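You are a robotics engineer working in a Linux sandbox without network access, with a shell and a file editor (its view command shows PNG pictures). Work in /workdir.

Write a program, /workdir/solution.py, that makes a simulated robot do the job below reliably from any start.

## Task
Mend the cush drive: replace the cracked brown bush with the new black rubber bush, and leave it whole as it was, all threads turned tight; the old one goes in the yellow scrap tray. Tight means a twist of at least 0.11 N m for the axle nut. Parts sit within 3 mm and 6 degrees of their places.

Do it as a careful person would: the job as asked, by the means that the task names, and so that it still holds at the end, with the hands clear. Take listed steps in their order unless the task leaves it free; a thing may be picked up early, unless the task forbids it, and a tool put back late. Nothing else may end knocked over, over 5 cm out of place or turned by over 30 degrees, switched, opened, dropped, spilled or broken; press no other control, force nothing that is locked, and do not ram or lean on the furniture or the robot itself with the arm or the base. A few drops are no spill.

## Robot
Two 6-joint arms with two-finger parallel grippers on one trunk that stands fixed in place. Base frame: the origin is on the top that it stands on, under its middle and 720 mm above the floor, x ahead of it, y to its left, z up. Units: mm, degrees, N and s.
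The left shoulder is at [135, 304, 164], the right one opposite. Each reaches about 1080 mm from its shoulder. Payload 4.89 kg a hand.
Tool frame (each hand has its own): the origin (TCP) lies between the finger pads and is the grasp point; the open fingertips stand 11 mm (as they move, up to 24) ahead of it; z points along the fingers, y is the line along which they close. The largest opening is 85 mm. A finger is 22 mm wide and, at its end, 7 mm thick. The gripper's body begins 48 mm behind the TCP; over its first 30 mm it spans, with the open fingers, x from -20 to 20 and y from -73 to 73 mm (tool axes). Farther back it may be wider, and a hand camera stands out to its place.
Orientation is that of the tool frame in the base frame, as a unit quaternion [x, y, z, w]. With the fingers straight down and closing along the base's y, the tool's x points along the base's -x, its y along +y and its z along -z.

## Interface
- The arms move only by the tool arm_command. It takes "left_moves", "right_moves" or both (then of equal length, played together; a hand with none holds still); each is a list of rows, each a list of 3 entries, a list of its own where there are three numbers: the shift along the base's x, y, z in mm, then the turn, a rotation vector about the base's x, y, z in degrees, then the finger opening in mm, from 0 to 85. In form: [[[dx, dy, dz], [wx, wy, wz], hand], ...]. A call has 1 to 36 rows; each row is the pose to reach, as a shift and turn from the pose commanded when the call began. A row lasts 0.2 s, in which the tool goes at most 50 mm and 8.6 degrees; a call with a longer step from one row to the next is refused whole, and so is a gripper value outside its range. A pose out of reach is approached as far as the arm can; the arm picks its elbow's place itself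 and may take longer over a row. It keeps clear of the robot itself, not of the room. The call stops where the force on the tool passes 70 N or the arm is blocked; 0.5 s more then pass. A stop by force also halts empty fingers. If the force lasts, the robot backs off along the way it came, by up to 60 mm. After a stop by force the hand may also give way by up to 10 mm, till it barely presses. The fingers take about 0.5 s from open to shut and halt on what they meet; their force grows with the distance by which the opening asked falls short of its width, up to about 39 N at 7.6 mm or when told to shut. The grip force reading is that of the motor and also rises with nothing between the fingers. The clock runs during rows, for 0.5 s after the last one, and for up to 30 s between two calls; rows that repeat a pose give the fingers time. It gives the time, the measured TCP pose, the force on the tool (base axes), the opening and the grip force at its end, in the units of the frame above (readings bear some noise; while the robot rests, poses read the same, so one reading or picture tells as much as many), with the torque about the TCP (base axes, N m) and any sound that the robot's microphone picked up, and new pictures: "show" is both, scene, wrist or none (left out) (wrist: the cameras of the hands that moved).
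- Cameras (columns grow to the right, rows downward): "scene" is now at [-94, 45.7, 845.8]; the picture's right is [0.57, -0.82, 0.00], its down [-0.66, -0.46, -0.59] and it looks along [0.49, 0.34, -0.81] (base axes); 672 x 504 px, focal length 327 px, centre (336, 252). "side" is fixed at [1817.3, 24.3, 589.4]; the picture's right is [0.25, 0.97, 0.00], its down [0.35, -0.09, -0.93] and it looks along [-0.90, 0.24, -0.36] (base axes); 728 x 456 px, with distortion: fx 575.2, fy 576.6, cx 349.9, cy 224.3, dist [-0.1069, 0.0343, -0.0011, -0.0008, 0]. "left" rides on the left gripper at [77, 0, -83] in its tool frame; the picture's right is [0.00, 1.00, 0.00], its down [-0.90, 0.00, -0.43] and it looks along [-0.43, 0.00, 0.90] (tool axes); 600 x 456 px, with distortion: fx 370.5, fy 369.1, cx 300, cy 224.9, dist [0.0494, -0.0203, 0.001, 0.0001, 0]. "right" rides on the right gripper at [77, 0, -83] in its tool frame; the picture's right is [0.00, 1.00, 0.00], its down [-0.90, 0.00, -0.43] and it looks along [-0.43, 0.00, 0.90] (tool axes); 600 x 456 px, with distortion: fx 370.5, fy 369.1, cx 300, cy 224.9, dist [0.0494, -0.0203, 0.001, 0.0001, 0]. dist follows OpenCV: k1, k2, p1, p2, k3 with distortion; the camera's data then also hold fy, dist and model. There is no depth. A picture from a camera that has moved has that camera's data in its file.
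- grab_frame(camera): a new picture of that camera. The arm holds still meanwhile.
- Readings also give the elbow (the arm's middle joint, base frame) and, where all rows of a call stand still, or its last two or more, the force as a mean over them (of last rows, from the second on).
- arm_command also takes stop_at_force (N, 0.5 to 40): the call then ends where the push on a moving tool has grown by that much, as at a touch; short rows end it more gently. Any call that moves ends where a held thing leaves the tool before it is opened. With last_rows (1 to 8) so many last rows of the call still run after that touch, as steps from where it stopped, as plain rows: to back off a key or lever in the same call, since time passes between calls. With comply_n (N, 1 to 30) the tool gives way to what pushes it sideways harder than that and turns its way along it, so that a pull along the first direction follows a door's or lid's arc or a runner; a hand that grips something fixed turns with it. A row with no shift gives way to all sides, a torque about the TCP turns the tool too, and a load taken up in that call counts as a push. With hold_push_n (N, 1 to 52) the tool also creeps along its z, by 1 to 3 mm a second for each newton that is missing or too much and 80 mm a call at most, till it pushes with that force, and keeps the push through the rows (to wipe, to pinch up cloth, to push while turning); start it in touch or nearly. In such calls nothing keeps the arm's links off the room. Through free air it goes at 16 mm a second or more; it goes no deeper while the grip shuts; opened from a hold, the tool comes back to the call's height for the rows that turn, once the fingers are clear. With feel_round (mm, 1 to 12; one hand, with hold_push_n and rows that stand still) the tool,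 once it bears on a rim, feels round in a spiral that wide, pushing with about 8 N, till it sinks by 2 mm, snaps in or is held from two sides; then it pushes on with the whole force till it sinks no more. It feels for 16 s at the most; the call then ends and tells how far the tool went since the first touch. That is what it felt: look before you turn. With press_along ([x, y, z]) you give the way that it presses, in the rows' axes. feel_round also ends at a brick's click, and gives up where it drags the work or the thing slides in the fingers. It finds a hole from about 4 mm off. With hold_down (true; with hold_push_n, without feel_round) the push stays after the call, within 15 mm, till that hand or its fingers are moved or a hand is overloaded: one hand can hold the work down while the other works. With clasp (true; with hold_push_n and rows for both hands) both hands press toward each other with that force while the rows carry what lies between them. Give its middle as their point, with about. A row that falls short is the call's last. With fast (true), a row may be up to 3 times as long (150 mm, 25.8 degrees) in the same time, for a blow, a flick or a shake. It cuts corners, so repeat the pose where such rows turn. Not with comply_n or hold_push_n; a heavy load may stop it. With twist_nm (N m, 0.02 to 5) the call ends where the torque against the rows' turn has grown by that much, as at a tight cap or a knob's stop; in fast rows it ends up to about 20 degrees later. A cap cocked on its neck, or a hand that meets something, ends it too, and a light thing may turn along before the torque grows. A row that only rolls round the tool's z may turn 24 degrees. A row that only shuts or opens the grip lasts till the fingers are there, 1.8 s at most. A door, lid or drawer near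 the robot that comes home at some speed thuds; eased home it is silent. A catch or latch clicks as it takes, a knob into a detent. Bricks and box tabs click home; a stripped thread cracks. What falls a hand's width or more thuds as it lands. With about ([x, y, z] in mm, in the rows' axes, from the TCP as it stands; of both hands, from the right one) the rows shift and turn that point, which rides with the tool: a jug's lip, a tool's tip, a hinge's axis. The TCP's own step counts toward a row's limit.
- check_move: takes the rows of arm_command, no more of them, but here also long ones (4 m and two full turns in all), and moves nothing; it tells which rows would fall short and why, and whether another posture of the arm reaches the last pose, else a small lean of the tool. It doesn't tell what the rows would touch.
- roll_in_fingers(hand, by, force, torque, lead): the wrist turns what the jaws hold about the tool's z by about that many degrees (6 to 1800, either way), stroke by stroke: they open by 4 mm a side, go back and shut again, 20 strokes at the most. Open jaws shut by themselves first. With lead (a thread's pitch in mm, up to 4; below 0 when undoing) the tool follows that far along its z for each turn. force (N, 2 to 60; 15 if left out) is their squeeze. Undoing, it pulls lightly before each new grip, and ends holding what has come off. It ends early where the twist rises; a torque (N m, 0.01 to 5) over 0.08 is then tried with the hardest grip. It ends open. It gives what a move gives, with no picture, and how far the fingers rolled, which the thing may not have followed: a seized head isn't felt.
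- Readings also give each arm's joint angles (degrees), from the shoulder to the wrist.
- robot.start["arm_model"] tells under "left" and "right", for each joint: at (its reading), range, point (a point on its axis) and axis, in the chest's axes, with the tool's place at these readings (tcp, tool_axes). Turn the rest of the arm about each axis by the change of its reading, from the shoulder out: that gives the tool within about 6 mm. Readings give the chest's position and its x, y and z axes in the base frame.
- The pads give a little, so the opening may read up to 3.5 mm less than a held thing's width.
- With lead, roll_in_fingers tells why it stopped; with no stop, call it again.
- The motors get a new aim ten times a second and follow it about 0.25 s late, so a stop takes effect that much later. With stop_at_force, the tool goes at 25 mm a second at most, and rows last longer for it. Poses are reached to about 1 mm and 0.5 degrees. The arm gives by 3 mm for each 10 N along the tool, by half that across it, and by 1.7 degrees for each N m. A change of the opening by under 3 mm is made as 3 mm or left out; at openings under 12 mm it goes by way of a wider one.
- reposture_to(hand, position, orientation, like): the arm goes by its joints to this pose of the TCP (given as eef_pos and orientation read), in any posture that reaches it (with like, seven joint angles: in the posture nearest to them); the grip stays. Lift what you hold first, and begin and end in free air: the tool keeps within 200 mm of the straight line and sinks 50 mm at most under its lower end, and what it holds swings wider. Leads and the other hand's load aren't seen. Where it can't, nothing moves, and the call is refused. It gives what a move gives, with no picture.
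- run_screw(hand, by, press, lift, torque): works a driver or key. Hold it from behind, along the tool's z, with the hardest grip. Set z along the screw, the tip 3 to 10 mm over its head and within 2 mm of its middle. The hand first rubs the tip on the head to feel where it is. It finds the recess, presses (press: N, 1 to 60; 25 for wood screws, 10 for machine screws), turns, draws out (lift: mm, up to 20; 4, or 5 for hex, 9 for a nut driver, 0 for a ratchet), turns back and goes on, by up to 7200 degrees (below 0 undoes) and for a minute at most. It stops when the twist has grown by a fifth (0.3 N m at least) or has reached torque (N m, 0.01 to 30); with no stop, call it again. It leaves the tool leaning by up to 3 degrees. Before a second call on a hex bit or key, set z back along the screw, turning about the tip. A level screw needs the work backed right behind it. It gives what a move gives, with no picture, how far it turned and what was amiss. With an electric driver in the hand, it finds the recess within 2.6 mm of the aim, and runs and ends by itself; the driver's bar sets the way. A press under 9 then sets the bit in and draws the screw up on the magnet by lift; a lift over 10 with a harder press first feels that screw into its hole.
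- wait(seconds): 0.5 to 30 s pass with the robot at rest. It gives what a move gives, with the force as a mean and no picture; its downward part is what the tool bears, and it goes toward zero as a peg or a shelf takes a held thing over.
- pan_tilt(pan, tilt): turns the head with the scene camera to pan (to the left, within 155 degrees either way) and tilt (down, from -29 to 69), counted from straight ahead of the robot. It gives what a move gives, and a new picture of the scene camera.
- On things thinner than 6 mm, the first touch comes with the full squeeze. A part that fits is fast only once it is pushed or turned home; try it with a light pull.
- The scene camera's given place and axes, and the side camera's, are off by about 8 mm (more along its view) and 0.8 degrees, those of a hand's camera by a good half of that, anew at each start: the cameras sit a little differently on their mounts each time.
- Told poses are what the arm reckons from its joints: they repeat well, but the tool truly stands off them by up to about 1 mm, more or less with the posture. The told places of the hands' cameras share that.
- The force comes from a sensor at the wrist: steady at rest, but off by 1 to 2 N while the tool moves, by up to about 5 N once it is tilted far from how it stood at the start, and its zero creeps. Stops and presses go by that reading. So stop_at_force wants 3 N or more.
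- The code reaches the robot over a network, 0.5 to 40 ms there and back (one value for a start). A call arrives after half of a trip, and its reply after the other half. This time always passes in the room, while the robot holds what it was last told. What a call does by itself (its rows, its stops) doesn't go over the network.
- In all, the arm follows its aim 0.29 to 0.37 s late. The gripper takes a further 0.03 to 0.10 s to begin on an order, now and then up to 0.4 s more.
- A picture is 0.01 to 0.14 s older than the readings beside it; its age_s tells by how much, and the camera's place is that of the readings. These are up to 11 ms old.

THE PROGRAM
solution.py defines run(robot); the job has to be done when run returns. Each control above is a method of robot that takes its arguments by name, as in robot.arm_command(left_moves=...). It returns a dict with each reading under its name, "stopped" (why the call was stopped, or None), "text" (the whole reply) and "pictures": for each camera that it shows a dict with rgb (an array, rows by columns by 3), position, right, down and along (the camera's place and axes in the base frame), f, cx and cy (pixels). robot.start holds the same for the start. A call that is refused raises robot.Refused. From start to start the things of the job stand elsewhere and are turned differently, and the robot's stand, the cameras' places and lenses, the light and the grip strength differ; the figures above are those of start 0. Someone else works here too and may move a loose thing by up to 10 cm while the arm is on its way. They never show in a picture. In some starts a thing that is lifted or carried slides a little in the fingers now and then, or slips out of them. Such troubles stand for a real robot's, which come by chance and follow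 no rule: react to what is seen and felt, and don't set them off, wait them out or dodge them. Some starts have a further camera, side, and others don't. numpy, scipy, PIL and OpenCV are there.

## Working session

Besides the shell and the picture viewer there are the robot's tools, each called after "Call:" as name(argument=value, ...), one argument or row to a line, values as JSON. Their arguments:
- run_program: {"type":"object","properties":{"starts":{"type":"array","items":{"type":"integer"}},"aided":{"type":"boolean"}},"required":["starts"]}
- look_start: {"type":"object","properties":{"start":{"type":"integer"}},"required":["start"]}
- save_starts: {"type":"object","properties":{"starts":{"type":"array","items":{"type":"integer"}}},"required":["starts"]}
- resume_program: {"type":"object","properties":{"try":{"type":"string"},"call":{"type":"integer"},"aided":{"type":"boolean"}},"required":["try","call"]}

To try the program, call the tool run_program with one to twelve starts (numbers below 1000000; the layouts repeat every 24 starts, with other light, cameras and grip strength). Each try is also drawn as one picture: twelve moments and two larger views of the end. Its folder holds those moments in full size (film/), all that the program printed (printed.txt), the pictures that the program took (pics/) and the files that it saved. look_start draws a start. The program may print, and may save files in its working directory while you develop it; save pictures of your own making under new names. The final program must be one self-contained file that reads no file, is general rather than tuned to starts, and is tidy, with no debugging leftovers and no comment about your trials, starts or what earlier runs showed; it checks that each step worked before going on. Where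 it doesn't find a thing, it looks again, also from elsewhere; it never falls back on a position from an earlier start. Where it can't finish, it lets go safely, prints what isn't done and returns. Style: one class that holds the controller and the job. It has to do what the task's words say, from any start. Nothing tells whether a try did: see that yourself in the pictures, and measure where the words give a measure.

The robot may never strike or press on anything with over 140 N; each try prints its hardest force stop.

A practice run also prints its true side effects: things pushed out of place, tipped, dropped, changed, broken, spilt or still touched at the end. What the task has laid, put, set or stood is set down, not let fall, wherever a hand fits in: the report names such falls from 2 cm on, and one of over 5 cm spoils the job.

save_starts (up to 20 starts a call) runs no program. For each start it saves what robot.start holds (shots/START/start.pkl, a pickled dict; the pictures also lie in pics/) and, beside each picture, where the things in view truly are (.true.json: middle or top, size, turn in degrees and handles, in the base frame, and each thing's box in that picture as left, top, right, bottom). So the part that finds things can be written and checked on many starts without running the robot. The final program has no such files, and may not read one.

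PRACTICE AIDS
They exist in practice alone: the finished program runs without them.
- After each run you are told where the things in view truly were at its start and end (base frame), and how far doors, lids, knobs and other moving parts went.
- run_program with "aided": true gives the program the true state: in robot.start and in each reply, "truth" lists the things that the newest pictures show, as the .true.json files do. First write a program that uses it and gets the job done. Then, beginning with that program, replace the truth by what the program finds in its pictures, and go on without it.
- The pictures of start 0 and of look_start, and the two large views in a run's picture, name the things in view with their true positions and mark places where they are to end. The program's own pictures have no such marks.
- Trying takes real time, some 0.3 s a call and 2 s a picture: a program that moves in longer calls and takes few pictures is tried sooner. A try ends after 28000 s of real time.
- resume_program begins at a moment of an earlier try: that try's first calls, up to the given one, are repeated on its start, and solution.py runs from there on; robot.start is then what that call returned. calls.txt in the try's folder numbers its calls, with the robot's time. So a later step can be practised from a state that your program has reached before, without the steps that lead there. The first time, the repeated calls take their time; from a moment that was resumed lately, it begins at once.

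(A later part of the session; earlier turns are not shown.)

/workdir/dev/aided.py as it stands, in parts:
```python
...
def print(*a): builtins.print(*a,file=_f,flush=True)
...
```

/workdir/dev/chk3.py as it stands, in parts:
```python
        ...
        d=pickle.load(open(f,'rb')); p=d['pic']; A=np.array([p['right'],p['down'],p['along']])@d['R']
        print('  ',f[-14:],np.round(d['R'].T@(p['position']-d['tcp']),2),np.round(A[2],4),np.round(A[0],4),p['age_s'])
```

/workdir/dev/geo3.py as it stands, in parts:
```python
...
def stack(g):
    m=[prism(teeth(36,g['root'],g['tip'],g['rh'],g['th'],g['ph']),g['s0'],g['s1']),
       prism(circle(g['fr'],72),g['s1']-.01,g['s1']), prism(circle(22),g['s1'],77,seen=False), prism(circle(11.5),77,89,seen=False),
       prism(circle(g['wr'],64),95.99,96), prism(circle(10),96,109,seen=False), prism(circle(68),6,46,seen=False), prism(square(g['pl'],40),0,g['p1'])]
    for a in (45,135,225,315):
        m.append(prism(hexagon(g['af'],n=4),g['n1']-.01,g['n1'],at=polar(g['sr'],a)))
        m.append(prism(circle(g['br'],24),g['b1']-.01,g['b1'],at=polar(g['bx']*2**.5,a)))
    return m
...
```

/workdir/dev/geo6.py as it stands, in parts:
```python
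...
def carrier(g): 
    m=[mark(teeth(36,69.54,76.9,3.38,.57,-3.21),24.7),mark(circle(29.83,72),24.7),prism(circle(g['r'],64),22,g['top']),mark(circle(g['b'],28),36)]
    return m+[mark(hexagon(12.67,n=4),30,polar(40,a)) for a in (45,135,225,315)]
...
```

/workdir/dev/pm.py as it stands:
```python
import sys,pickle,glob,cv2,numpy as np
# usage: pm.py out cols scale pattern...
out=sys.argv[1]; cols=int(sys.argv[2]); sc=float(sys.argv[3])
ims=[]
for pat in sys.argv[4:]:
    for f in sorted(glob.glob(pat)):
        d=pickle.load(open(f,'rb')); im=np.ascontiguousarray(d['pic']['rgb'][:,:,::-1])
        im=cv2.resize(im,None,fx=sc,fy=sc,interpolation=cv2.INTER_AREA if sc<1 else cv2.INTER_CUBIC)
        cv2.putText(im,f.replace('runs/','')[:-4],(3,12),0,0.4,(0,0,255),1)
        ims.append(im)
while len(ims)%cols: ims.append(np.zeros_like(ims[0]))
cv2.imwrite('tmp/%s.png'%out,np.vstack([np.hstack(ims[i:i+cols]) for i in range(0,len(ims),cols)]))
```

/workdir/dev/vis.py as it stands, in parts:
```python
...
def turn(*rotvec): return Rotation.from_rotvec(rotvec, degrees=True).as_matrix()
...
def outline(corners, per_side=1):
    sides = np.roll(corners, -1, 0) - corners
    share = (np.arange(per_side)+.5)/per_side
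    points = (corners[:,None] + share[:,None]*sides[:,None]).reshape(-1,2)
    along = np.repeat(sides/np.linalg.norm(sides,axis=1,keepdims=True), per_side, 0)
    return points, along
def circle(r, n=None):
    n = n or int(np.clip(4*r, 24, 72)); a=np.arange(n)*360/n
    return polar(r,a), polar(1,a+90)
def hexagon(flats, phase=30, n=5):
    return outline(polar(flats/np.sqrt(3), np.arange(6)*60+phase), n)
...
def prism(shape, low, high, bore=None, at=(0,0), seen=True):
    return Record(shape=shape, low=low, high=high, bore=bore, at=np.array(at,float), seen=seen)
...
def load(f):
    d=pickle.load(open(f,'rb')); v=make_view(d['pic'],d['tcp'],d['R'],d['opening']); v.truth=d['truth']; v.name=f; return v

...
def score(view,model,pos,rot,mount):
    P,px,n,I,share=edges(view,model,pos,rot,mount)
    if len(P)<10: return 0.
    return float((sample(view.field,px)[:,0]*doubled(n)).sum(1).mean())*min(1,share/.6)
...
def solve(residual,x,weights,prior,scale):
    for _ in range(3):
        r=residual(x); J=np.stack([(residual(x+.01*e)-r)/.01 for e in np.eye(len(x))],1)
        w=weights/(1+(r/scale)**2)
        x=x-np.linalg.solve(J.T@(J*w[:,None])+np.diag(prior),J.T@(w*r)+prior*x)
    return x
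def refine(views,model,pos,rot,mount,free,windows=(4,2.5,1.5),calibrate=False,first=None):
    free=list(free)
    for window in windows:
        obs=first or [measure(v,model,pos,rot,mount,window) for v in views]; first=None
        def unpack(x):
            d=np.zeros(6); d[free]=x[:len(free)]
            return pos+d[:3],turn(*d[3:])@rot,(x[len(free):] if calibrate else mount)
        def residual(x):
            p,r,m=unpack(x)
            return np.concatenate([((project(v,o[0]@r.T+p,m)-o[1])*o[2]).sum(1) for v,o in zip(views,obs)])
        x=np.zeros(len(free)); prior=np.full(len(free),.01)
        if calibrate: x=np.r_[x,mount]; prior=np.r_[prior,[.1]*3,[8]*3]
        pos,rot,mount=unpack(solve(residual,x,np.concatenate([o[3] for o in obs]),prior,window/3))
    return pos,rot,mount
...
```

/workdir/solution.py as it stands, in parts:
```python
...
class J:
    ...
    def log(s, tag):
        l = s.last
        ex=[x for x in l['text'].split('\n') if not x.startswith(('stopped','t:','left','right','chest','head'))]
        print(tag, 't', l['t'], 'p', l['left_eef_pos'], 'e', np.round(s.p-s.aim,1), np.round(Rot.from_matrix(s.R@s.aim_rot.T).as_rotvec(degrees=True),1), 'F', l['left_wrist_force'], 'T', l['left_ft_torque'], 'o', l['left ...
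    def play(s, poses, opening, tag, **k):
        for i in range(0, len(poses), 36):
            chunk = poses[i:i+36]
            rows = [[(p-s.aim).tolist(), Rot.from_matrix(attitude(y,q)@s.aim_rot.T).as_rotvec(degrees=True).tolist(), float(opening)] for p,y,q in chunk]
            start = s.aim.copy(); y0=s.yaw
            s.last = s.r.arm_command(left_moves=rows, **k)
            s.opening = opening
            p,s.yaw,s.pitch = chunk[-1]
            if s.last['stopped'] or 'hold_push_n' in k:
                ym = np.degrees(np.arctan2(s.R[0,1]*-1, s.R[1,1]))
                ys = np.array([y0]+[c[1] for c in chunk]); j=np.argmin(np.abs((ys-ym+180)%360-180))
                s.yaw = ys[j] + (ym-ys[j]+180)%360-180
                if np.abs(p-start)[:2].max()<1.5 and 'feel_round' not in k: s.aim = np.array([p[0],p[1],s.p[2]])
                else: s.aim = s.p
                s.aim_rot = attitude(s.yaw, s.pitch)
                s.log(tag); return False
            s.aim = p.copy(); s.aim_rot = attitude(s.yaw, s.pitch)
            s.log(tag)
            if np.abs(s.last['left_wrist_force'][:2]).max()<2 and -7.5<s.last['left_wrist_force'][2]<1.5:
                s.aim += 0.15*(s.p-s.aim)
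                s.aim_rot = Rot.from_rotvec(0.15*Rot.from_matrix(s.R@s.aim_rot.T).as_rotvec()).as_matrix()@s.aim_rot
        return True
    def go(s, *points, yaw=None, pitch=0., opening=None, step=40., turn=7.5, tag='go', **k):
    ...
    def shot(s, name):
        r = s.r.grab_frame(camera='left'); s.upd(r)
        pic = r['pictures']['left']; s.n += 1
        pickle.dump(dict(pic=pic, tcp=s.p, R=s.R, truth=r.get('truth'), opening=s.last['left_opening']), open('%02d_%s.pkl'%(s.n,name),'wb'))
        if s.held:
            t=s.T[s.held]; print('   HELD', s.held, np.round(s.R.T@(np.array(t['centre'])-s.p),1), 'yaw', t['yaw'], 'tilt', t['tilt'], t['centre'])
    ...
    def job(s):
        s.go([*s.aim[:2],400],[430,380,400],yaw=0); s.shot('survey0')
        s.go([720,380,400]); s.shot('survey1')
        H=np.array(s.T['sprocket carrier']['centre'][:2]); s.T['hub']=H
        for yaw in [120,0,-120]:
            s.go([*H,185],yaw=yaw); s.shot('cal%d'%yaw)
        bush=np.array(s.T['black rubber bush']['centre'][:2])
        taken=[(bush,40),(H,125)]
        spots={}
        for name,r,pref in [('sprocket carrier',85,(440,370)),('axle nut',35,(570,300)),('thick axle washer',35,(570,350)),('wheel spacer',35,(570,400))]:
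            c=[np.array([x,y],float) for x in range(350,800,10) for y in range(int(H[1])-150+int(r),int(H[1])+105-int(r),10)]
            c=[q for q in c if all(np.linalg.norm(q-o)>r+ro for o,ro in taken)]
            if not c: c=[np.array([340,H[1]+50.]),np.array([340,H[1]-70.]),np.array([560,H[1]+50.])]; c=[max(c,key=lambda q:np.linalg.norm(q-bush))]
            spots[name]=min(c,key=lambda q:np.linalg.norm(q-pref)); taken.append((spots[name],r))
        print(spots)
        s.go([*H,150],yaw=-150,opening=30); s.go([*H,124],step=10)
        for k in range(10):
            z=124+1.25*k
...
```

View /workdir/tmp/a.png

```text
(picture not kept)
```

```bash
cd /workdir; python3 - <<'EOF'
import pickle
s=pickle.load(open('shots/1/start.pkl','rb'))
print(s['arm_model']['left'].keys() if isinstance(s['arm_model']['left'],dict) else type(s['arm_model']['left']))
print(s['arm_model']['left'])
print(s['left_joint angles'], s['left_eef_pos'], s['left_orientation'])
EOF
grep -E "^(screw|snug|press|feel|fit)" runs/011_start1/log.txt | cut -c1-330; tail -5 runs/011_start1/calls.txt | cut -c1-200; cat runs/011_start1/printed.txt
```

```text
dict_keys(['at', 'range', 'point', 'axis', 'slides', 'tcp', 'tool_axes'])
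{'at': [-35.87, -19.58, 0.01, 110.55, 91.0, 89.98, -35.9], 'range': [[-170.0, 170.0], [-95.0, 112.0], [0.0, 0.0], [2.0, 164.0], [-66.0, 273.0], [-170.0, 170.0], [-175.0, 175.0]], 'point': [[60.0, 420.0, 0.0], [140.9, 308.2, 0.0], [140.9, 308.2, 0.0], [-51.3, 330.9, 400.5], [266.3, 560.5, 393.9], [340.7, 457.6, 393.9], [421.8, 516.2, 293.9]], 'axis': [[0.0, 0.0, -1.0], [-0.5859, 0.8104, 0.0], [0.0, 0.0, 0.0], [-0.5859, 0.8104, 0.0], [0.5859, -0.8104, 0.0], [0.8104, 0.5859, 0.0006], [-0.0006, -0.0001, 1.0]], 'slides': [False, False, False, False, False, False, False], 'tcp': [421.9, 516.2, 151.9], 'tool_axes': [[-1.0, 0.0006, -0.0006], [0.0006, 1.0, 0.0001], [0.0006, 0.0001, -1.0]]}
[-35.9, -19.6, 0.0, 110.5, 91.0, 90.0, -35.9] [422.1, 515.9, 315.8] [0.0, 1.0, 0.0, 0.0]
fit t 167.3 p [728.2, 346.7, 83.4] e [-0.1 -0.   0. ] [-0.3 -0.4 -0. ] F [0.2, -0.5, 0.7] T [0.0, -0.03, -0.01] o 26.1 g 32.9 stopped in row 5 (left hand): the force on the tool changed by as much as was asked; the commanded pose now lies on the row's line, as far along as the tool got 
feel t 170.6 p [728.6, 346.1, 72.8] e [0. 0. 0.] [-0.2 -0.5 -0. ] F [0.5, 0.1, 1.4] T [-0.04, 0.11, -0.02] o 26.1 g 33.2 stopped in row 2 (left hand): it sank and bears again, or is held from two sides; the commanded pose is now the measured one ['the left tool went since the first touch: [0.2, -0.3, -10.2]']
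fit t 171.6 p [728.7, 346.1, 72.8] e [0.1 0.  0. ] [-0.2 -0.5 -0. ] F [0.2, 0.1, 1.4] T [-0.01, 0.06, -0.03] o 26.1 g 33.8 stopped in row 1 (left hand): the force on the tool changed by as much as was asked; the commanded pose now lies on the row's line, as far along as the tool got 
press t 172.4 p [728.7, 346.1, 72.7] e [0.1 0.  1.4] [-0.2 -0.5 -0. ] F [-1.3, 0.1, 5.0] T [-0.03, 0.06, -0.03] o 26.1 g 33.2  
press t 173.2 p [728.7, 346.2, 72.7] e [0.1 0.1 2.9] [-0.2 -0.5 -0. ] F [-1.9, 0.3, 6.9] T [-0.06, 0.1, -0.03] o 26.1 g 33.5  
press t 174.0 p [728.7, 346.2, 72.6] e [0.1 0.1 4.3] [-0.2 -0.5 -0. ] F [-2.6, 0.2, 9.2] T [-0.07, 0.13, -0.04] o 26.1 g 33.1  
press t 174.8 p [728.7, 346.2, 72.6] e [0.1 0.1 5.8] [-0.2 -0.5 -0. ] F [-4.2, 0.1, 13.3] T [-0.1, 0.15, -0.03] o 26.1 g 33.6  
press t 175.7 p [728.7, 346.2, 72.5] e [0.1 0.1 7.2] [-0.2 -0.5 -0. ] F [-4.8, 0.0, 15.5] T [-0.11, 0.17, -0.03] o 26.1 g 33.8  
press t 176.5 p [728.7, 346.2, 72.4] e [0.1 0.1 8.6] [-0.2 -0.5 -0. ] F [-6.0, -0.2, 19.7] T [-0.08, 0.23, -0.03] o 26.1 g 33.3  
press t 177.3 p [728.7, 346.2, 72.4] e [ 0.1  0.1 10.1] [-0.2 -0.5 -0. ] F [-6.7, 0.0, 22.1] T [-0.1, 0.24, -0.03] o 26.1 g 33.5  
press t 178.1 p [728.4, 346.0, 71.1] e [-0.2 -0.1 10.3] [-0.2 -0.5 -0. ] F [-7.0, -0.4, 21.5] T [-0.09, 0.26, -0.03] o 26.1 g 33.5  ['heard: snap']
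fit t 196.5 p [700.6, 374.7, 97.0] e [ 0.6 -0.3  0. ] [ 0.  -0.1  0. ] F [0.9, 0.8, -6.1] T [-0.13, 0.06, -0.03] o 44.1 g 38.9 stopped in row 15 (left hand): the force on the tool changed by as much as was asked; the commanded pose now lies on the row's line, as far along as the tool got 
feel t 202.8 p [701.0, 375.0, 88.3] e [0. 0. 0.] [-0.1  0.1 -0. ] F [0.3, 0.6, -5.9] T [-0.09, 0.05, -0.01] o 44.1 g 38.5 stopped in row 2 (left hand): it sank and bears again, or is held from two sides; the commanded pose is now the measured one ['the left tool went since the first touch: [0.4, 0.3, 0.0]']
fit t 204.1 p [700.9, 374.9, 88.3] e [-0.1 -0.1  0. ] [-0.1  0.1 -0. ] F [0.4, 0.6, -5.0] T [-0.06, 0.05, -0.01] o 44.1 g 38.7 stopped in row 1 (left hand): the force on the tool changed by as much as was asked; the commanded pose now lies on the row's line, as far along as the tool got 
fit t 218.2 p [700.3, 374.7, 103.1] e [ 0.3 -0.3  0. ] [-0.1  0.   0. ] F [0.3, -0.3, 1.1] T [0.0, 0.04, 0.01] o 22.8 g 36.2 stopped in row 9 (left hand): the force on the tool changed by as much as was asked; the commanded pose now lies on the row's line, as far along as the tool got 
fit t 231.7 p [700.7, 374.6, 114.2] e [ 0.7 -0.4  0. ] [ 0.1 -0.2 -0. ] F [0.5, 0.5, 0.6] T [-0.06, 0.05, -0.01] o 32.1 g 34.5 stopped in row 7 (left hand): the force on the tool changed by as much as was asked; the commanded pose now lies on the row's line, as far along as the tool got 
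fit t 248.2 p [700.1, 374.5, 131.9] e [ 0.1 -0.5  0. ] [-0.1  0.1 -0. ] F [-0.3, 0.3, 0.4] T [-0.09, 0.02, 0.0] o 16.8 g 33.4 stopped in row 4 (left hand): the force on the tool changed by as much as was asked; the commanded pose now lies on the row's line, as far along as the tool got 
screw t 251.6 p [700.1, 374.7, 130.8] e [ 0.1 -0.3  0.8] [-0.1  0.1 -0.1] F [-0.1, -3.0, 2.4] T [-0.03, 0.04, 0.02] o 16.8 g 33.7  
screw t 260.5 p [700.3, 374.7, 129.4] e [ 0.3 -0.3  0.7] [-0.3  0.2 -0.3] F [-0.4, -3.4, 2.1] T [-0.02, 0.03, 0.01] o 16.8 g 30.7  
screw t 269.8 p [699.8, 374.3, 127.9] e [-0.2 -0.7  0.4] [-0.1  0.1 -0.3] F [0.5, -3.6, -0.3] T [-0.03, 0.01, -0.01] o 16.8 g 29.7  
screw t 278.6 p [699.6, 374.4, 126.5] e [-0.4 -0.6  0.3] [-0.2  0.2 -0.3] F [0.0, -2.2, 0.4] T [-0.11, -0.04, 0.0] o 16.8 g 30.5  
screw t 287.4 p [699.9, 374.4, 125.8] e [-0.1 -0.6  0.8] [-0.   0.1 -0.3] F [0.6, -2.8, 3.2] T [-0.04, 0.14, 0.01] o 16.8 g 29.9  
screw t 296.7 p [700.0, 374.4, 124.8] e [ 0.  -0.6  1.1] [ 0.1 -0.1 -0.3] F [0.9, -2.8, 2.6] T [-0.14, 0.16, 0.0] o 17.1 g 30.0  
screw t 306.0 p [700.1, 374.5, 123.5] e [ 0.1 -0.5  1. ] [-0.   0.1  0. ] F [-0.6, -2.2, 5.4] T [-0.09, 0.07, 0.02] o 17.1 g 29.7  
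screw t 313.2 p [700.1, 374.9, 123.1] e [ 0.1 -0.1  0. ] [-0.3 -0.   0. ] F [0.8, 0.1, -0.3] T [-0.07, 0.1, -0.34] o 17.1 g 30.3 stopped in row 5 (left hand): the torque grew by the amount asked; the commanded pose is now the measured one 
snug t 314.0 p [700.1, 375.0, 123.1] e [0.1 0.  0. ] [-0.2 -0.1  0.4] F [0.0, 0.5, 0.5] T [-0.02, 0.01, 0.11] o 16.8 g 29.8  
snug t 314.8 p [700.2, 375.0, 123.1] e [0.2 0.  0. ] [-0.2 -0.1  0.5] F [-0.3, 0.2, 0.0] T [-0.13, -0.06, 0.24] o 17.1 g 29.4  
snug t 315.6 p [700.2, 375.1, 123.1] e [0.2 0.1 0. ] [-0.2 -0.1  0.5] F [0.0, -0.4, 0.1] T [-0.02, -0.05, 0.28] o 17.1 g 29.8  
200 314.8 s arm_command
201 315.6 s arm_command
202 316.5 s arm_command
203 317.5 s arm_command
204 317.5 s grab_frame
```

```bash
cd /workdir; cat > dev/t1.py <<'EOF'
import sys; sys.path.insert(0,'dev')
from vis import *
import glob
M=pickle.load(open('tmp/mounts.pkl','rb'))
def mark(shape,z,at=(0,0)): return prism(shape,z-.01,z,at=at)
mods=dict(nut=[prism(circle(11.3),0,2.5),prism(hexagon(16.6),2.5,11,seen=False),mark(hexagon(14.9),12),mark(hexagon(10.7,n=4),12)],
 spacer=[prism(circle(11.25),0,12),mark(circle(6.9),12)],washer=[prism(circle(15.7),0,7),mark(circle(7),7)],
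 bush=[prism(circle(12.9),2,22.6),mark(circle(6.8),24),mark(circle(5.4),24)])
def test(k,z0,pats,xy=(0,0),extra=lambda z:[prism(circle(6),-40,109-z,seen=False)],zs=np.arange(-3,16,.5)):
    for pat in pats:
        out=[]
        for s in range(1,13):
            for f in glob.glob(f'runs/011_start{s}/{pat}.pkl'):
                v=load(f); H,mo=M[s]
                c=[(score(v,mods[k]+extra(z0+z),H+[*xy,z0+z],turn(0,0,y),mo),z,y) for z in zs for y in (range(0,60,10) if k=='nut' else [0])]
                sc,z,y=max(c); m=mods[k]+extra(z0+z)
                p,r,_=refine([v],m,H+[*xy,z0+z],turn(0,0,y),mo,[2,5] if k=='nut' else [2],(2,1.5))
                out.append(f"{score(v,m,p,r,mo):.2f}@{p[2]-z0:.1f}"+(f"/{Rotation.from_matrix(r).as_rotvec(degrees=True)[2]:.0f}" if k=='nut' else ''))
        print(k,pat,*out)
test('nut',96,['04*','38_end','08*'])
test('washer',89,['08*','11*'])
test('spacer',77,['11*','14*'])
test('bush',32,['25_hub2','17_hub'],(28.28,-28.28),lambda z:[prism(circle(16),-20,46-z,seen=False)],np.arange(-3,10,.5))
EOF
time python3 dev/t1.py; python3 dev/pm.py a 4 0.75 'runs/011_start[15]/08*.pkl' 'runs/011_start[15]/11*.pkl' 'runs/011_start[15]/14*.pkl' 'runs/011_start[15]/38*.pkl'
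```

```text
nut 04* 0.85@0.1/-0 0.87@-0.2/-0 0.86@0.2/-1 0.84@-0.1/-1 0.79@0.0/0 0.78@0.3/-2 0.86@0.1/-0 0.82@0.0/1 0.83@0.3/1 0.78@0.1/1 0.85@-0.2/-0 0.88@0.5/1
nut 38_end 0.72@0.9/-1 0.61@0.1/-3 0.64@0.0/-1 0.65@0.1/-2 0.64@-0.0/42 0.69@0.5/-1 0.65@1.0/-2
nut 08* 0.18@11.7/9 0.13@10.7/5 0.18@6.8/2 0.22@5.4/10 0.14@8.5/10 0.17@10.8/18 0.16@9.0/0 0.16@8.3/6 0.20@8.6/2 0.20@10.0/5 0.18@8.9/0 0.19@10.2/-3
washer 08* 0.81@0.1 0.84@-0.5 0.77@-2.5 0.73@-0.8 0.74@-0.6 0.80@-0.3 0.84@-0.0 0.76@0.5 0.79@-0.3 0.85@0.3 0.82@-0.1 0.82@0.4
washer 11* 0.41@-1.8 0.39@-2.5 0.40@-3.2 0.33@-2.4 0.38@-2.3 0.41@-2.5 0.44@-2.8 0.43@-3.3 0.47@-3.3 0.42@-3.0 0.49@-3.4
spacer 11* 0.67@-0.1 0.57@-1.2 0.68@-1.7 0.52@-0.6 0.66@-0.9 0.60@-1.0 0.54@-0.2 0.49@-1.3 0.65@-1.0 0.55@-0.6 0.66@-0.7
spacer 14* 0.14@7.1 0.09@5.3 0.14@4.8 0.08@5.0 0.13@6.2 0.12@5.9 0.10@6.5 0.08@6.4 0.12@7.6 0.11@5.9 0.20@-3.8
bush 25_hub2 0.80@-0.8 0.83@-1.0 0.75@0.6 0.80@-0.7 0.79@-0.6 0.76@0.2 0.75@-1.2 0.79@-0.6 0.78@-0.6
bush 17_hub 0.72@-1.1 0.77@-0.6 0.76@-1.8 0.77@-0.7 0.74@-0.8 0.76@0.2 0.75@-0.6 0.75@-0.4 0.78@-0.7 0.76@-0.2
real	0m15.588s
user	0m14.863s
sys	0m0.280s
```

View /workdir/tmp/a.png

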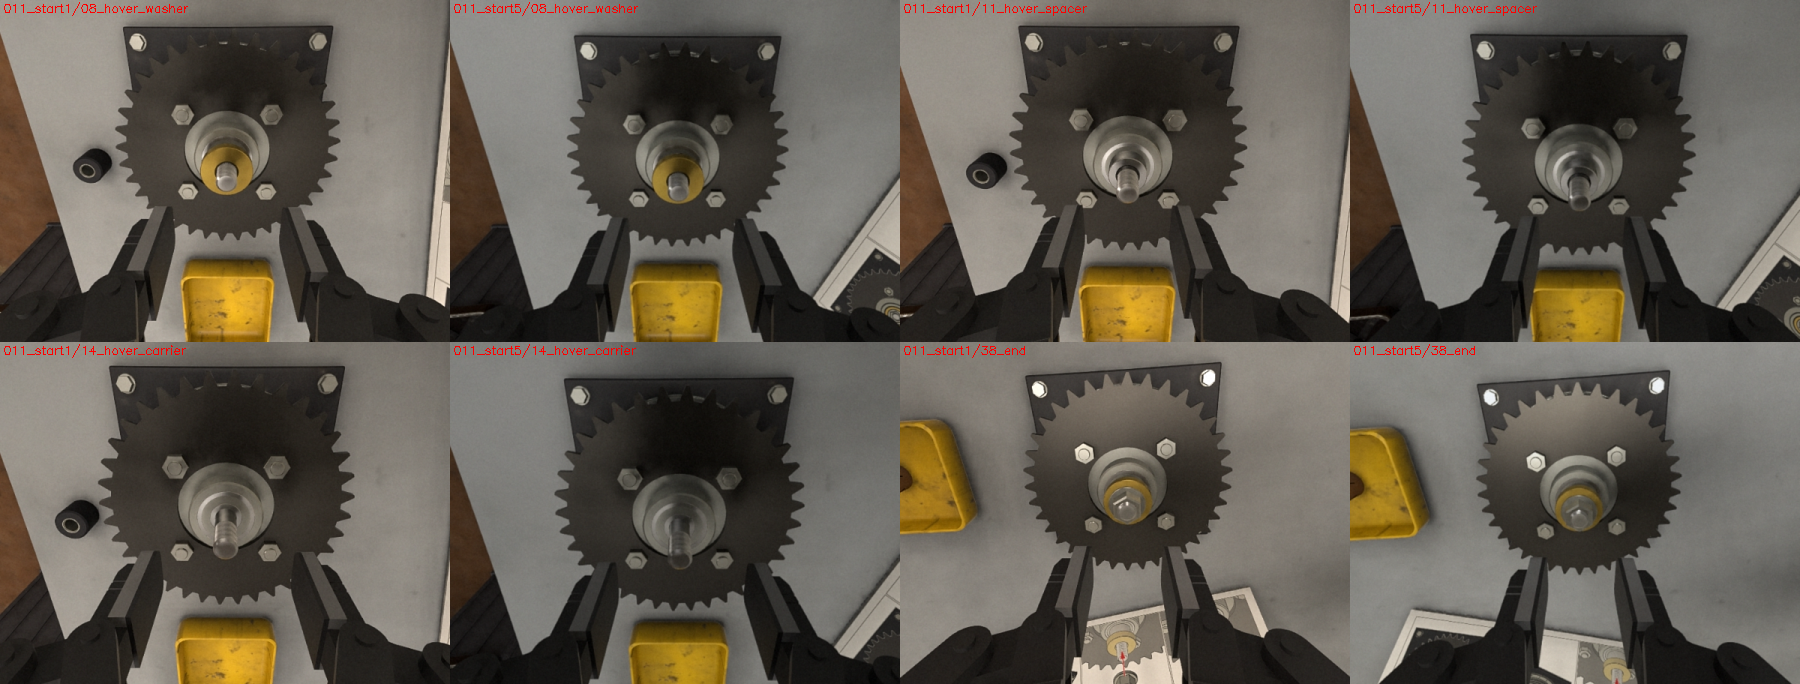

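```bash
cd /workdir; cat > dev/core.py <<'EOF'
"""Mends the cush drive with the left arm and its hand camera.

Things are found by matching edge models of their shapes against the pictures; the camera's
mount is calibrated on the drive itself. Units are mm, degrees and N, in the base frame.
"""
from types import SimpleNamespace as Record

import cv2
import numpy as np
from scipy.spatial.transform import Rotation


def turn(x=0.0, y=0.0, z=0.0):
    return Rotation.from_rotvec([x, y, z], degrees=True).as_matrix()


def heading(vector):
    return np.degrees(np.arctan2(vector[1], vector[0]))


def wrap(angle, period=360):
    return (angle + period / 2) % period - period / 2


def apart(one, other):
    """Level distance between places."""
    return np.linalg.norm(np.asarray(one)[..., :2] - np.asarray(other)[..., :2], axis=-1)


def polar(radius, angles):
    angles = np.radians(angles)
    return np.stack([radius * np.cos(angles), radius * np.sin(angles)], -1)


def polygon(corners, per_side):
    """An outline: points along it, and its direction at each."""
    sides = np.roll(corners, -1, 0) - corners
    shares = (np.arange(per_side) + 0.5) / per_side
    points = (corners[:, None] + shares[:, None] * sides[:, None]).reshape(-1, 2)
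    return points, np.repeat(sides / np.linalg.norm(sides, axis=1)[:, None], per_side, 0)


def circle(radius):
    angles = np.linspace(0, 360, int(np.clip(4 * radius, 24, 72)), endpoint=False)
    return polar(radius, angles), polar(1, angles + 90)


def hexagon(flats):
    return polygon(polar(flats / np.sqrt(3), np.arange(30, 390, 60)), 4)


def solid(outline, low, high, at=(0, 0), drawn=True):
    """An outline raised between two heights; one that isn't drawn only hides what is behind it."""
    return Record(outline=outline, low=low, high=high, at=np.array(at, float), drawn=drawn)


def mark(outline, height, at=(0, 0)):
    """An outline on a flat face."""
    return solid(outline, height - 0.01, height, at)


def raised(model, by):
    return [solid(s.outline, s.low + by, s.high + by, s.at, s.drawn) for s in model]


# Shapes of the loose parts, about their middles.
DIAGONALS = (45, 135, 225, 315)
PIN_CIRCLE = 40
TEETH = polygon(polar(np.tile([69.5, 76.9, 76.9, 69.5], 36),
                      (np.arange(0, 360, 10)[:, None] + [-6.6, -3.8, -2.6, 0.2]).ravel()), 1)
SPROCKET = ([mark(TEETH, 6.7), mark(circle(29.8), 6.7)]
            + [mark(hexagon(12.7), 12, polar(PIN_CIRCLE, a)) for a in DIAGONALS])
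CARRIER = SPROCKET + [solid(circle(21.9), 4, 17, drawn=False)]
NUT = [solid(circle(11.3), -6, -3.5), solid(hexagon(16.6), -3.5, 5, drawn=False),
       mark(hexagon(14.9), 6), mark(hexagon(10.7), 6)]
WASHER = [solid(circle(15.7), -3.5, 3.5), mark(circle(7), 3.5)]
SPACER = [solid(circle(11.25), -6, 6), mark(circle(6.9), 6)]
BUSH = [solid(circle(12.9), -10, 10.6), mark(circle(6.8), 12), mark(circle(5.4), 12)]

# The whole drive, about the middle of its plate's underside.
PLATE_SIDE, PLATE_TOP = 160, 6.6
HUB_RADIUS, HUB_TOP = 70, 46
SPROCKET_RADIUS, SPROCKET_TOP = 77, 65.7
AXLE_TOP = 109
DRIVE = (raised(CARRIER, 59)
         + [mark(circle(15.8), 96), solid(circle(11), 77, AXLE_TOP, drawn=False),
            solid(circle(HUB_RADIUS - 2), PLATE_TOP, HUB_TOP, drawn=False),
            solid(polygon(polar(PLATE_SIDE / np.sqrt(2), DIAGONALS), 40), 0, PLATE_TOP)]
         + [mark(circle(6.35), 8.4, polar(97.5, a)) for a in DIAGONALS])
PITCH = 1.5
TRAY_FLOOR, TRAY_RIM = 4, 30

CRUISE = 145          # height of the TCP at which the fingers pass over the axle
INSPECT = 185         # height of the TCP for pictures of the drive
SURVEY = 400          # height of the TCP for pictures of the table
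VANTAGES = ((430, 380), (720, 380), (620, 150), (620, 580), (330, 150))
WIDE_OPEN = 85
SNUG = 0.25           # N m; the nut counts as tight from 0.11 on
ATTEMPTS = 6


class CushDriveRepair:
    """The job, the search for its parts and the control of the arm."""

    def __init__(self, robot):
        self.robot = robot
        self.reading = robot.start
        self.aim, self.aim_axes = self.tcp, self.tool_axes
        self.yaw, self.pitch = heading(self.tool_axes[:, 1]) - 90, 0.0
        self.opening = WIDE_OPEN
        picture = robot.start["pictures"]["left"]
        self.lens_place = (np.array(picture["position"]) - self.tcp) @ self.tool_axes
        self.lens_axes = np.array([picture[k] for k in ("right", "down", "along")]) @ self.tool_axes
        self.mount = np.zeros(6)
        self.hub = self.hub_yaw = self.table = self.tray = self.held = None
        self.blocked = []

        def part(name, model, colour, radius, height, width, grip, seat, turns=(0,)):
            """Width is what the fingers read; grip is the TCP's height over the part's middle."""
            return Record(name=name, model=model, colour=colour, radius=radius, height=height,
                          width=width, grip=grip, seat=seat, turns=turns, socket=np.zeros(2),
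                          place=None, axes=np.eye(3), spot=None, fitted=False)

        self.nut = part("axle nut", NUT, "steel", 12, 12, 16.8, 22.5, 102, np.arange(0, 60, 10))
        self.washer = part("washer", WASHER, "warm", 16, 7, 32, 21.5, 92.5)
        self.spacer = part("spacer", SPACER, "steel", 12, 12, 23, 20, 83)
        self.carrier = part("sprocket carrier", CARRIER, None, SPROCKET_RADIUS, 36, 44, 30.5, 59,
                            np.arange(-90, 90, 2.5))
        self.old_bush = part("cracked bush", BUSH, "warm", 13, 24, 26, 27.5, 44)
        self.new_bush = part("new bush", BUSH, "dark", 13, 24, 26, 27.5, 44)
        self.stack = [self.carrier, self.spacer, self.washer, self.nut]
        self.parts = self.stack + [self.old_bush, self.new_bush]

    # ------------------------------------------------------------------ the job

    def run(self):
        steps = [("find the drive, the tray and the new bush", self.survey)]
        steps += [(f"take off the {p.name}", lambda p=p: self.take_off(p)) for p in self.stack[::-1]]
        steps += [("put the cracked bush in the tray", self.scrap)]
        steps += [(f"fit the {p.name}", lambda p=p: self.fit(p)) for p in [self.new_bush] + self.stack]
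        for done, (_, step) in enumerate(steps):
            try:
                step()
            except (RuntimeError, self.robot.Refused) as trouble:
                print(f"Stopped: {trouble}. Not done: " + "; ".join(s[0] for s in steps[done:]) + ".")
                break
        else:
            print("The cush drive is mended and the axle nut is tight.")
        self.withdraw()

    def survey(self):
        """Finds the drive and what is around it, and plans where the parts are laid aside."""
        self.move([*self.aim[:2], max(self.aim[2], SURVEY)])
        views = []
        for vantage in VANTAGES:
            views.append(self.look(vantage, SURVEY))
            if len(views) > 1 and any(self.calibrate(guess, views) for guess in self.sprockets(views, 0)):
                break
        else:
            raise RuntimeError("the drive isn't found")
        for part in self.stack:
            part.place, part.axes, part.fitted = self.seat_of(part), turn(z=self.hub_yaw), True
        self.map_table(views)
        self.locate_tray(views)
        self.locate(self.new_bush, views)
        for part in self.stack:
            part.spot = self.free_spot(part)

    def take_off(self, part):
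        """Brings a part from wherever it is to stand on the table."""
        for _ in range(ATTEMPTS):
            self.locate(part)
            if self.stands_free(part):
                return
            if self.pick(part):
                self.lay_aside(part)
        raise RuntimeError(f"the {part.name} can't be laid aside")

    def scrap(self):
        bush = self.old_bush
        self.find_cracked_bush()
        for _ in range(ATTEMPTS):
            self.locate(bush)
            if not bush.fitted:
                self.locate_tray()
                if self.in_tray(bush.place, 5):
                    return
            if self.pick(bush) and self.carry_to_tray(bush):
                self.set_down(bush, TRAY_FLOOR)
        raise RuntimeError("the cracked bush doesn't get into the tray")

    def fit(self, part):
        for _ in range(ATTEMPTS):
            self.locate(part)
            if not self.stands_free(part):
                self.take_off(part)
            if not (self.pick(part) and self.insert(part)):
                continue
            if part is self.nut:
                home = self.screw_on()
            else:
                self.release()
                home = part is not self.new_bush or self.press_home(part)
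            if self.see_fitted(part) and home and self.is_seated(part):
                return
        raise RuntimeError(f"the {part.name} doesn't go into its place")

    def withdraw(self):
        """Sets down what is still held and takes the hand clear."""
        try:
            if self.held is not None:
                self.lay_aside(self.held)
        except (RuntimeError, self.robot.Refused) as trouble:
            print(f"While letting go: {trouble}.")
        self.move([*self.aim[:2], max(self.aim[2], SURVEY - 100)])

    # ------------------------------------------------------------------ handling

    def seat_of(self, part):
        return np.array([*(self.hub[:2] + part.socket), part.seat])

    def is_seated(self, part):
        """Spacer and washer have play on the axle, which blurs the height they are seen at."""
        slack = 3.5 if part in (self.spacer, self.washer) else 2
        square = part is not self.carrier or abs(wrap(heading(part.axes[:, 0]) - self.hub_yaw, 90)) < 4
        return part.fitted and square and part.place[2] < part.seat + slack

    def stands_free(self, part):
        return not part.fitted and part.place[2] < part.height / 2 + 1 and part.axes[2, 2] > 0.9

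    def pick(self, part):
        """Grips a part where it was last seen and draws it off its seat."""
        opening = part.width + 14
        yaw = self.seat_yaw(part) if part.fitted else self.grip_yaw(part, part.place)
        target = part.place + [0, 0, part.grip]
        self.travel(target, max(target[2] + 35, AXLE_TOP + 30 if part.fitted else 0), yaw, opening)
        if not self.move(target, step=5, stop_at_force=8) and self.tcp[2] > target[2] + 3:
            return False
        self.grip(part)
        if not self.still_held():
            return False
        if part.fitted and part is self.nut:
            self.screw_off()
        elif part.fitted and part.model is BUSH:
            self.move(self.aim + [0, 0, 21], step=3)
        part.fitted = False
        return self.still_held()

    def grip(self, part):
        self.jaws(part.width - 10)
        self.held = part
        part.offset = np.array([0, 0, part.grip], float)

    def release(self):
        self.jaws(self.held.width + 14)
        self.held = None

    def still_held(self):
        """Checks the width between the fingers, and notes where the part is or was lost."""
        part = self.held
        part.place = self.tcp + self.tool_axes @ part.offset
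        excess = self.reading["left_opening"] - part.width
        if -2 < excess < 3.5:
            return True
        self.release()
        return False

    def seat_yaw(self, part):
        """How the hand is turned at a part's seat."""
        if part is self.nut:
            low = self.roll_range()[0]
            return low + (heading(part.axes[:, 0]) + 30 - low) % 60
        if part.model is BUSH:
            return wrap(heading(part.socket), 180)
        return wrap(self.hub_yaw, 90)

    def grip_yaw(self, part, place):
        """The turn of the hand that keeps fingers, knuckles and camera clear of other things."""
        if part is self.nut and self.held is None:
            yaws = wrap(heading(part.axes[:, 0]) + 30, 60) + np.arange(-120, 181, 60)
        elif part is self.carrier:
            yaws = [self.yaw] if self.held else wrap(heading(part.axes[:, 0]), 90) + np.arange(-90, 181, 90)
        else:
            yaws = np.arange(-120, 166, 15)
        half = part.width / 2 + 7
        hand = np.array([[x, side * y, z] for side in (-1, 1) for xs, y, z in (
            ((-13, 0, 13), half + 10, 24), ((-15, 15), half + 24, -5), ((-22, 22), 62, -30),
            ((-22, 22), 75, -45), ((57, 77, 100), 25, -58), ((57, 77, 100), 0, -58)) for x in xs])

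        def cost(yaw):
            points = place + [0, 0, part.grip] + hand @ self.attitude(yaw).T
            return np.maximum(self.relief(points, part) - points[:, 2], 0).sum() + 0.01 * abs(yaw)
        return min((yaw for yaw in yaws if -125 <= yaw <= 170), key=cost)

    def carry(self, part, target, yaw):
        """Takes the held part over a place, no higher than what it passes calls for."""
        start, target = self.aim[:2], np.array(target[:2], float)
        count = int(max(apart(start, target) / 20, abs(yaw - self.yaw) / 7.5, 1)) + 1
        track = np.linspace(start, target, count + 1)
        gap = apart(track, self.hub) - max(part.radius, 30)
        foot = np.interp(gap, [8, 28, 85, 110], [AXLE_TOP + 10, 86, 86, 48])
        heights = foot + part.height / 2 + part.grip
        yaws = np.linspace(self.yaw, yaw, count + 1)
        if self.move([*start, heights[0]], step=10):
            self.play([([*p, z], y, self.pitch) for p, z, y in zip(track, heights, yaws)][1:])
        if not self.still_held():
            return False
        if self.reading["stopped"]:
            raise RuntimeError(f"the hand was stopped while it carried the {part.name}")
        self.trim()
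        return True

    def lay_aside(self, part):
        for _ in range(3):
            if part.spot is None:
                part.spot = self.free_spot(part)
            rest = np.array([*part.spot, part.height / 2])
            yaw = self.grip_yaw(part, rest)
            turned = turn(z=yaw - self.yaw) @ part.axes
            if not self.carry(part, rest, yaw):
                return
            part.axes = turned
            if self.set_down(part, 0):
                return
            self.blocked.append(Record(place=rest, radius=part.radius, height=part.height))
            part.spot = None
        raise RuntimeError(f"there is no room for the {part.name}")

    def carry_to_tray(self, bush):
        for _ in range(3):
            if not self.carry(bush, self.tray.place, self.tray.yaw):
                return False
            if self.over_tray(self.snapshot()):
                return True
            self.locate_tray()
            if not self.still_held():
                return False
        raise RuntimeError("the tray doesn't stay in one place")

    def set_down(self, part, floor):
        """Lowers the held part till it bears, and lets go unless something is in its way."""
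        rest = floor + part.height / 2 + part.grip
        self.move([*self.aim[:2], rest - 8], step=5, stop_at_force=4)
        if self.still_held():
            if self.tcp[2] > rest + 10:
                return False
            part.place[2] = floor + part.height / 2
            self.release()
        return True

    def insert(self, part):
        """Lowers the held part onto the axle or into its socket; lays it aside if it won't go."""
        seat = self.seat_of(part)
        yaw = self.roll_range()[1] if part is self.nut else self.seat_yaw(part)
        if not self.carry(part, seat, yaw):
            return False
        if part is self.carrier:
            self.square_up(part)
        rise = part.height / 2 + part.offset[2]
        entry = (HUB_TOP if part.model is BUSH else AXLE_TOP) + rise
        bottom = seat[2] + part.offset[2] + (8 if part is self.nut else 0)
        over = (seat - self.tool_axes @ part.offset)[:2]
        self.move([*over, entry + 7], step=10)
        self.align(over)
        force = 8 if part is self.carrier else 5
        for felt in range(3):
            self.move([*self.aim[:2], bottom - 5], step=5, stop_at_force=force)
            if not self.still_held():
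                return False
            if self.tcp[2] < bottom + 2.5 or felt == 2:
                break
            self.play([(self.aim, self.yaw, self.pitch)] * 2, hold_push_n=10, feel_round=5)
        if self.tcp[2] < entry - 2 and apart(self.tcp, over) < 7:
            return True
        self.lay_aside(part)
        return False

    def square_up(self, carrier):
        """Measures how the carrier hangs in the fingers and turns its pins over the bushes."""
        view = self.snapshot()
        guesses = [self.slide(view, CARRIER, carrier.place - [0, 0, sag], turn(z=self.hub_yaw + t), 8)
                   for sag in (0, 4, 8) for t in np.arange(-15, 16, 2.5)]
        _, place, axes = max(guesses, key=lambda guess: guess[0])
        place, axes = self.refine([view], CARRIER, place, axes, range(6))
        if self.agreement(view, CARRIER, place, axes) > 0.5:
            carrier.offset = (place - self.tcp) @ self.tool_axes
            self.move(self.aim, yaw=self.yaw - wrap(heading(axes[:, 0]) - self.hub_yaw, 90))

    def press_home(self, bush):
        """Presses on the bush with shut fingers till it snaps into its socket."""
        seat = self.seat_of(bush)
        top = seat[2] + bush.height / 2 + self.fingertips(0)
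        snapped = "snap" in self.reading["text"]
        self.move([*self.aim[:2], top + 16], step=15)
        self.jaws(0)
        self.move([*seat[:2], top + 16])
        self.move([*seat[:2], top - 4], step=5, stop_at_force=5)
        for push in (20, 35, 50):
            self.play([(self.aim, self.yaw, self.pitch)] * 5, hold_push_n=push)
            if snapped or "snap" in self.reading["text"]:
                return True
        return self.tcp[2] < top + 1

    def screw_off(self):
        """Undoes the gripped nut stroke by stroke till a light pull lifts it."""
        for _ in range(14):
            start, slack = self.aim, self.force[2]
            self.move(start + [0, 0, 3], step=2)
            if self.force[2] - slack > -2.5:
                return
            self.move(start)
            if self.yaw > self.roll_range()[1] - 60:
                self.regrip(-1)
            self.stroke(self.roll_range()[1])
        raise RuntimeError("the axle nut doesn't come off")

    def screw_on(self):
        """Runs the held nut down its thread and tightens it; the fingers end open."""
        tight = False
        self.move(self.aim - [0, 0, 0.7])
        for count in range(11):
            if count:
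                self.regrip(1)
            if not self.stroke(self.roll_range()[0] + 12, 22 if count < 5 else 9, twist_nm=0.15):
                tight = self.snug()
                if tight:
                    break
        self.release()
        return tight

    def snug(self):
        for _ in range(8):
            self.move(self.aim, yaw=self.yaw - 1.5)
            if self.reading["left_ft_torque"][2] > SNUG:
                return True
        return False

    def stroke(self, yaw, pace=22, **options):
        """Rolls the hand to a yaw while it follows the thread."""
        return self.move(self.aim + [0, 0, PITCH * (yaw - self.yaw) / 360], yaw=yaw, pace=pace, **options)

    def regrip(self, way):
        """Lets go of the nut and takes it by other flats, as far round as the wrist goes."""
        limit = self.roll_range()[way > 0]
        self.jaws(self.nut.width + 12)
        self.move([*self.hub[:2], self.aim[2]], pace=22,
                  yaw=self.yaw + way * 60 * np.floor(way * (limit - self.yaw) / 60 + 0.05))
        self.trim()
        self.jaws(self.nut.width - 10)

    # ------------------------------------------------------------------ finding things

    def sprockets(self, views, foot):
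        """Places that look like a dark disc with a bright middle, the likeliest first."""
        step, found = 4, []
        radius = np.hypot(*np.mgrid[-20:21, -20:21]) * step
        middle, ring = [(m / m.sum()).astype(np.float32) for m in (radius < 24, (radius > 48) & (radius < 66))]
        for view in views:
            grid = self.grid(view.tcp, 500, step, foot or SPROCKET_TOP)
            colours, seen = self.rectify(view, grid)
            light = np.log(colours.mean(2) + 10)
            dark = cv2.filter2D(light, -1, ring)
            spread = np.sqrt(np.abs(cv2.filter2D(light ** 2, -1, ring) - dark ** 2))
            merit = (cv2.filter2D(light, -1, middle) - dark - 1.5 * spread) * (cv2.filter2D(seen * 1.0, -1, ring) > 0.9)
            peaks = (merit > 0.1) & (merit == cv2.dilate(merit, np.ones((31, 31))))
            found += zip(merit[peaks], grid[peaks])
        return self.distinct(found, 40)[:4]

    @staticmethod
    def distinct(rated, spacing):
        places = []
        for _, place in sorted(rated, key=lambda entry: -entry[0]):
            if all(apart(place, other) > spacing for other in places):
                places.append(place)
        return places

    def calibrate(self, guess, far_views):
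        """Looks at the drive from three sides, and solves for its place and the camera's mount."""
        views = [self.look(guess, SURVEY - 100)]
        place = np.array([*guess[:2], 0])
        merit, place, axes = max((self.slide(views[0], DRIVE, place, turn(z=yaw), 30)
                                  for yaw in self.carrier.turns), key=lambda match: match[0])
        if merit < 0.4:
            return False
        place, axes = self.refine(views, DRIVE, place, axes, (0, 1, 2, 5))
        place[2] = 0
        views += [self.look(place, INSPECT, yaw) for yaw in (120, 0, -120)] + far_views
        sightings = []
        for view in views:
            merit, shifted, _ = self.slide(view, DRIVE, place, axes, 20)
            if merit > 0.3:
                pose = self.refine([view], DRIVE, shifted, axes, (0, 1, 2, 5))
                sightings.append((view, self.measure(view, DRIVE, *pose, 2)))
        if len(sightings) < 4:
            return False
        place, axes = self.adjust(sightings, place, axes, (0, 1, 5), 7, with_mount=True)
        views = [view for view, _ in sightings]
        place, axes = self.refine(views, DRIVE, place, axes, (0, 1, 5), with_mount=True)
        self.hub, self.hub_yaw = place, heading(axes[:, 0])
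        if np.median([self.agreement(view, DRIVE, place, axes) for view in views]) > 0.65:
            return True
        self.mount = np.zeros(6)
        return False

    def map_table(self, views):
        """Maps the bare table top around the drive."""
        step = 3
        grid = self.grid(self.hub, 540, step, 0)
        around = np.abs(apart(grid, self.hub) - 135) < 15
        pictures = [self.rectify(view, grid) for view in views]
        tone = np.median(np.concatenate([colours[seen & around] for colours, seen in pictures]), 0)
        bare = np.zeros(around.shape, np.uint8)
        for view, (colours, seen) in zip(views, pictures):
            light = colours.mean(2) + 1
            tint = np.abs(colours / light[..., None] - tone / tone.mean()).max(2)
            energy = cv2.dilate(view.tensor[..., 0] + view.tensor[..., 1], np.ones((3, 3)))
            edge = self.sample(energy, self.project(view, grid)) > 3 * view.noise + (0.02 * light) ** 2
            plain = seen & ~edge & (tint < 0.09) & (np.abs(np.log(light / tone.mean())) < 0.5)
            _, labels = cv2.connectedComponents(plain.astype(np.uint8), connectivity=4)
            if (plain & around).any():
                bare[labels == np.bincount(labels[plain & around]).argmax()] = 1
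        _, labels, stats, _ = cv2.connectedComponentsWithStats(1 - bare)
        bare[stats[labels, cv2.CC_STAT_AREA] < 12] = 1
        self.table = Record(grid=grid, step=step, tone=tone,
                            room=cv2.distanceTransform(bare, cv2.DIST_L2, 5) * step,
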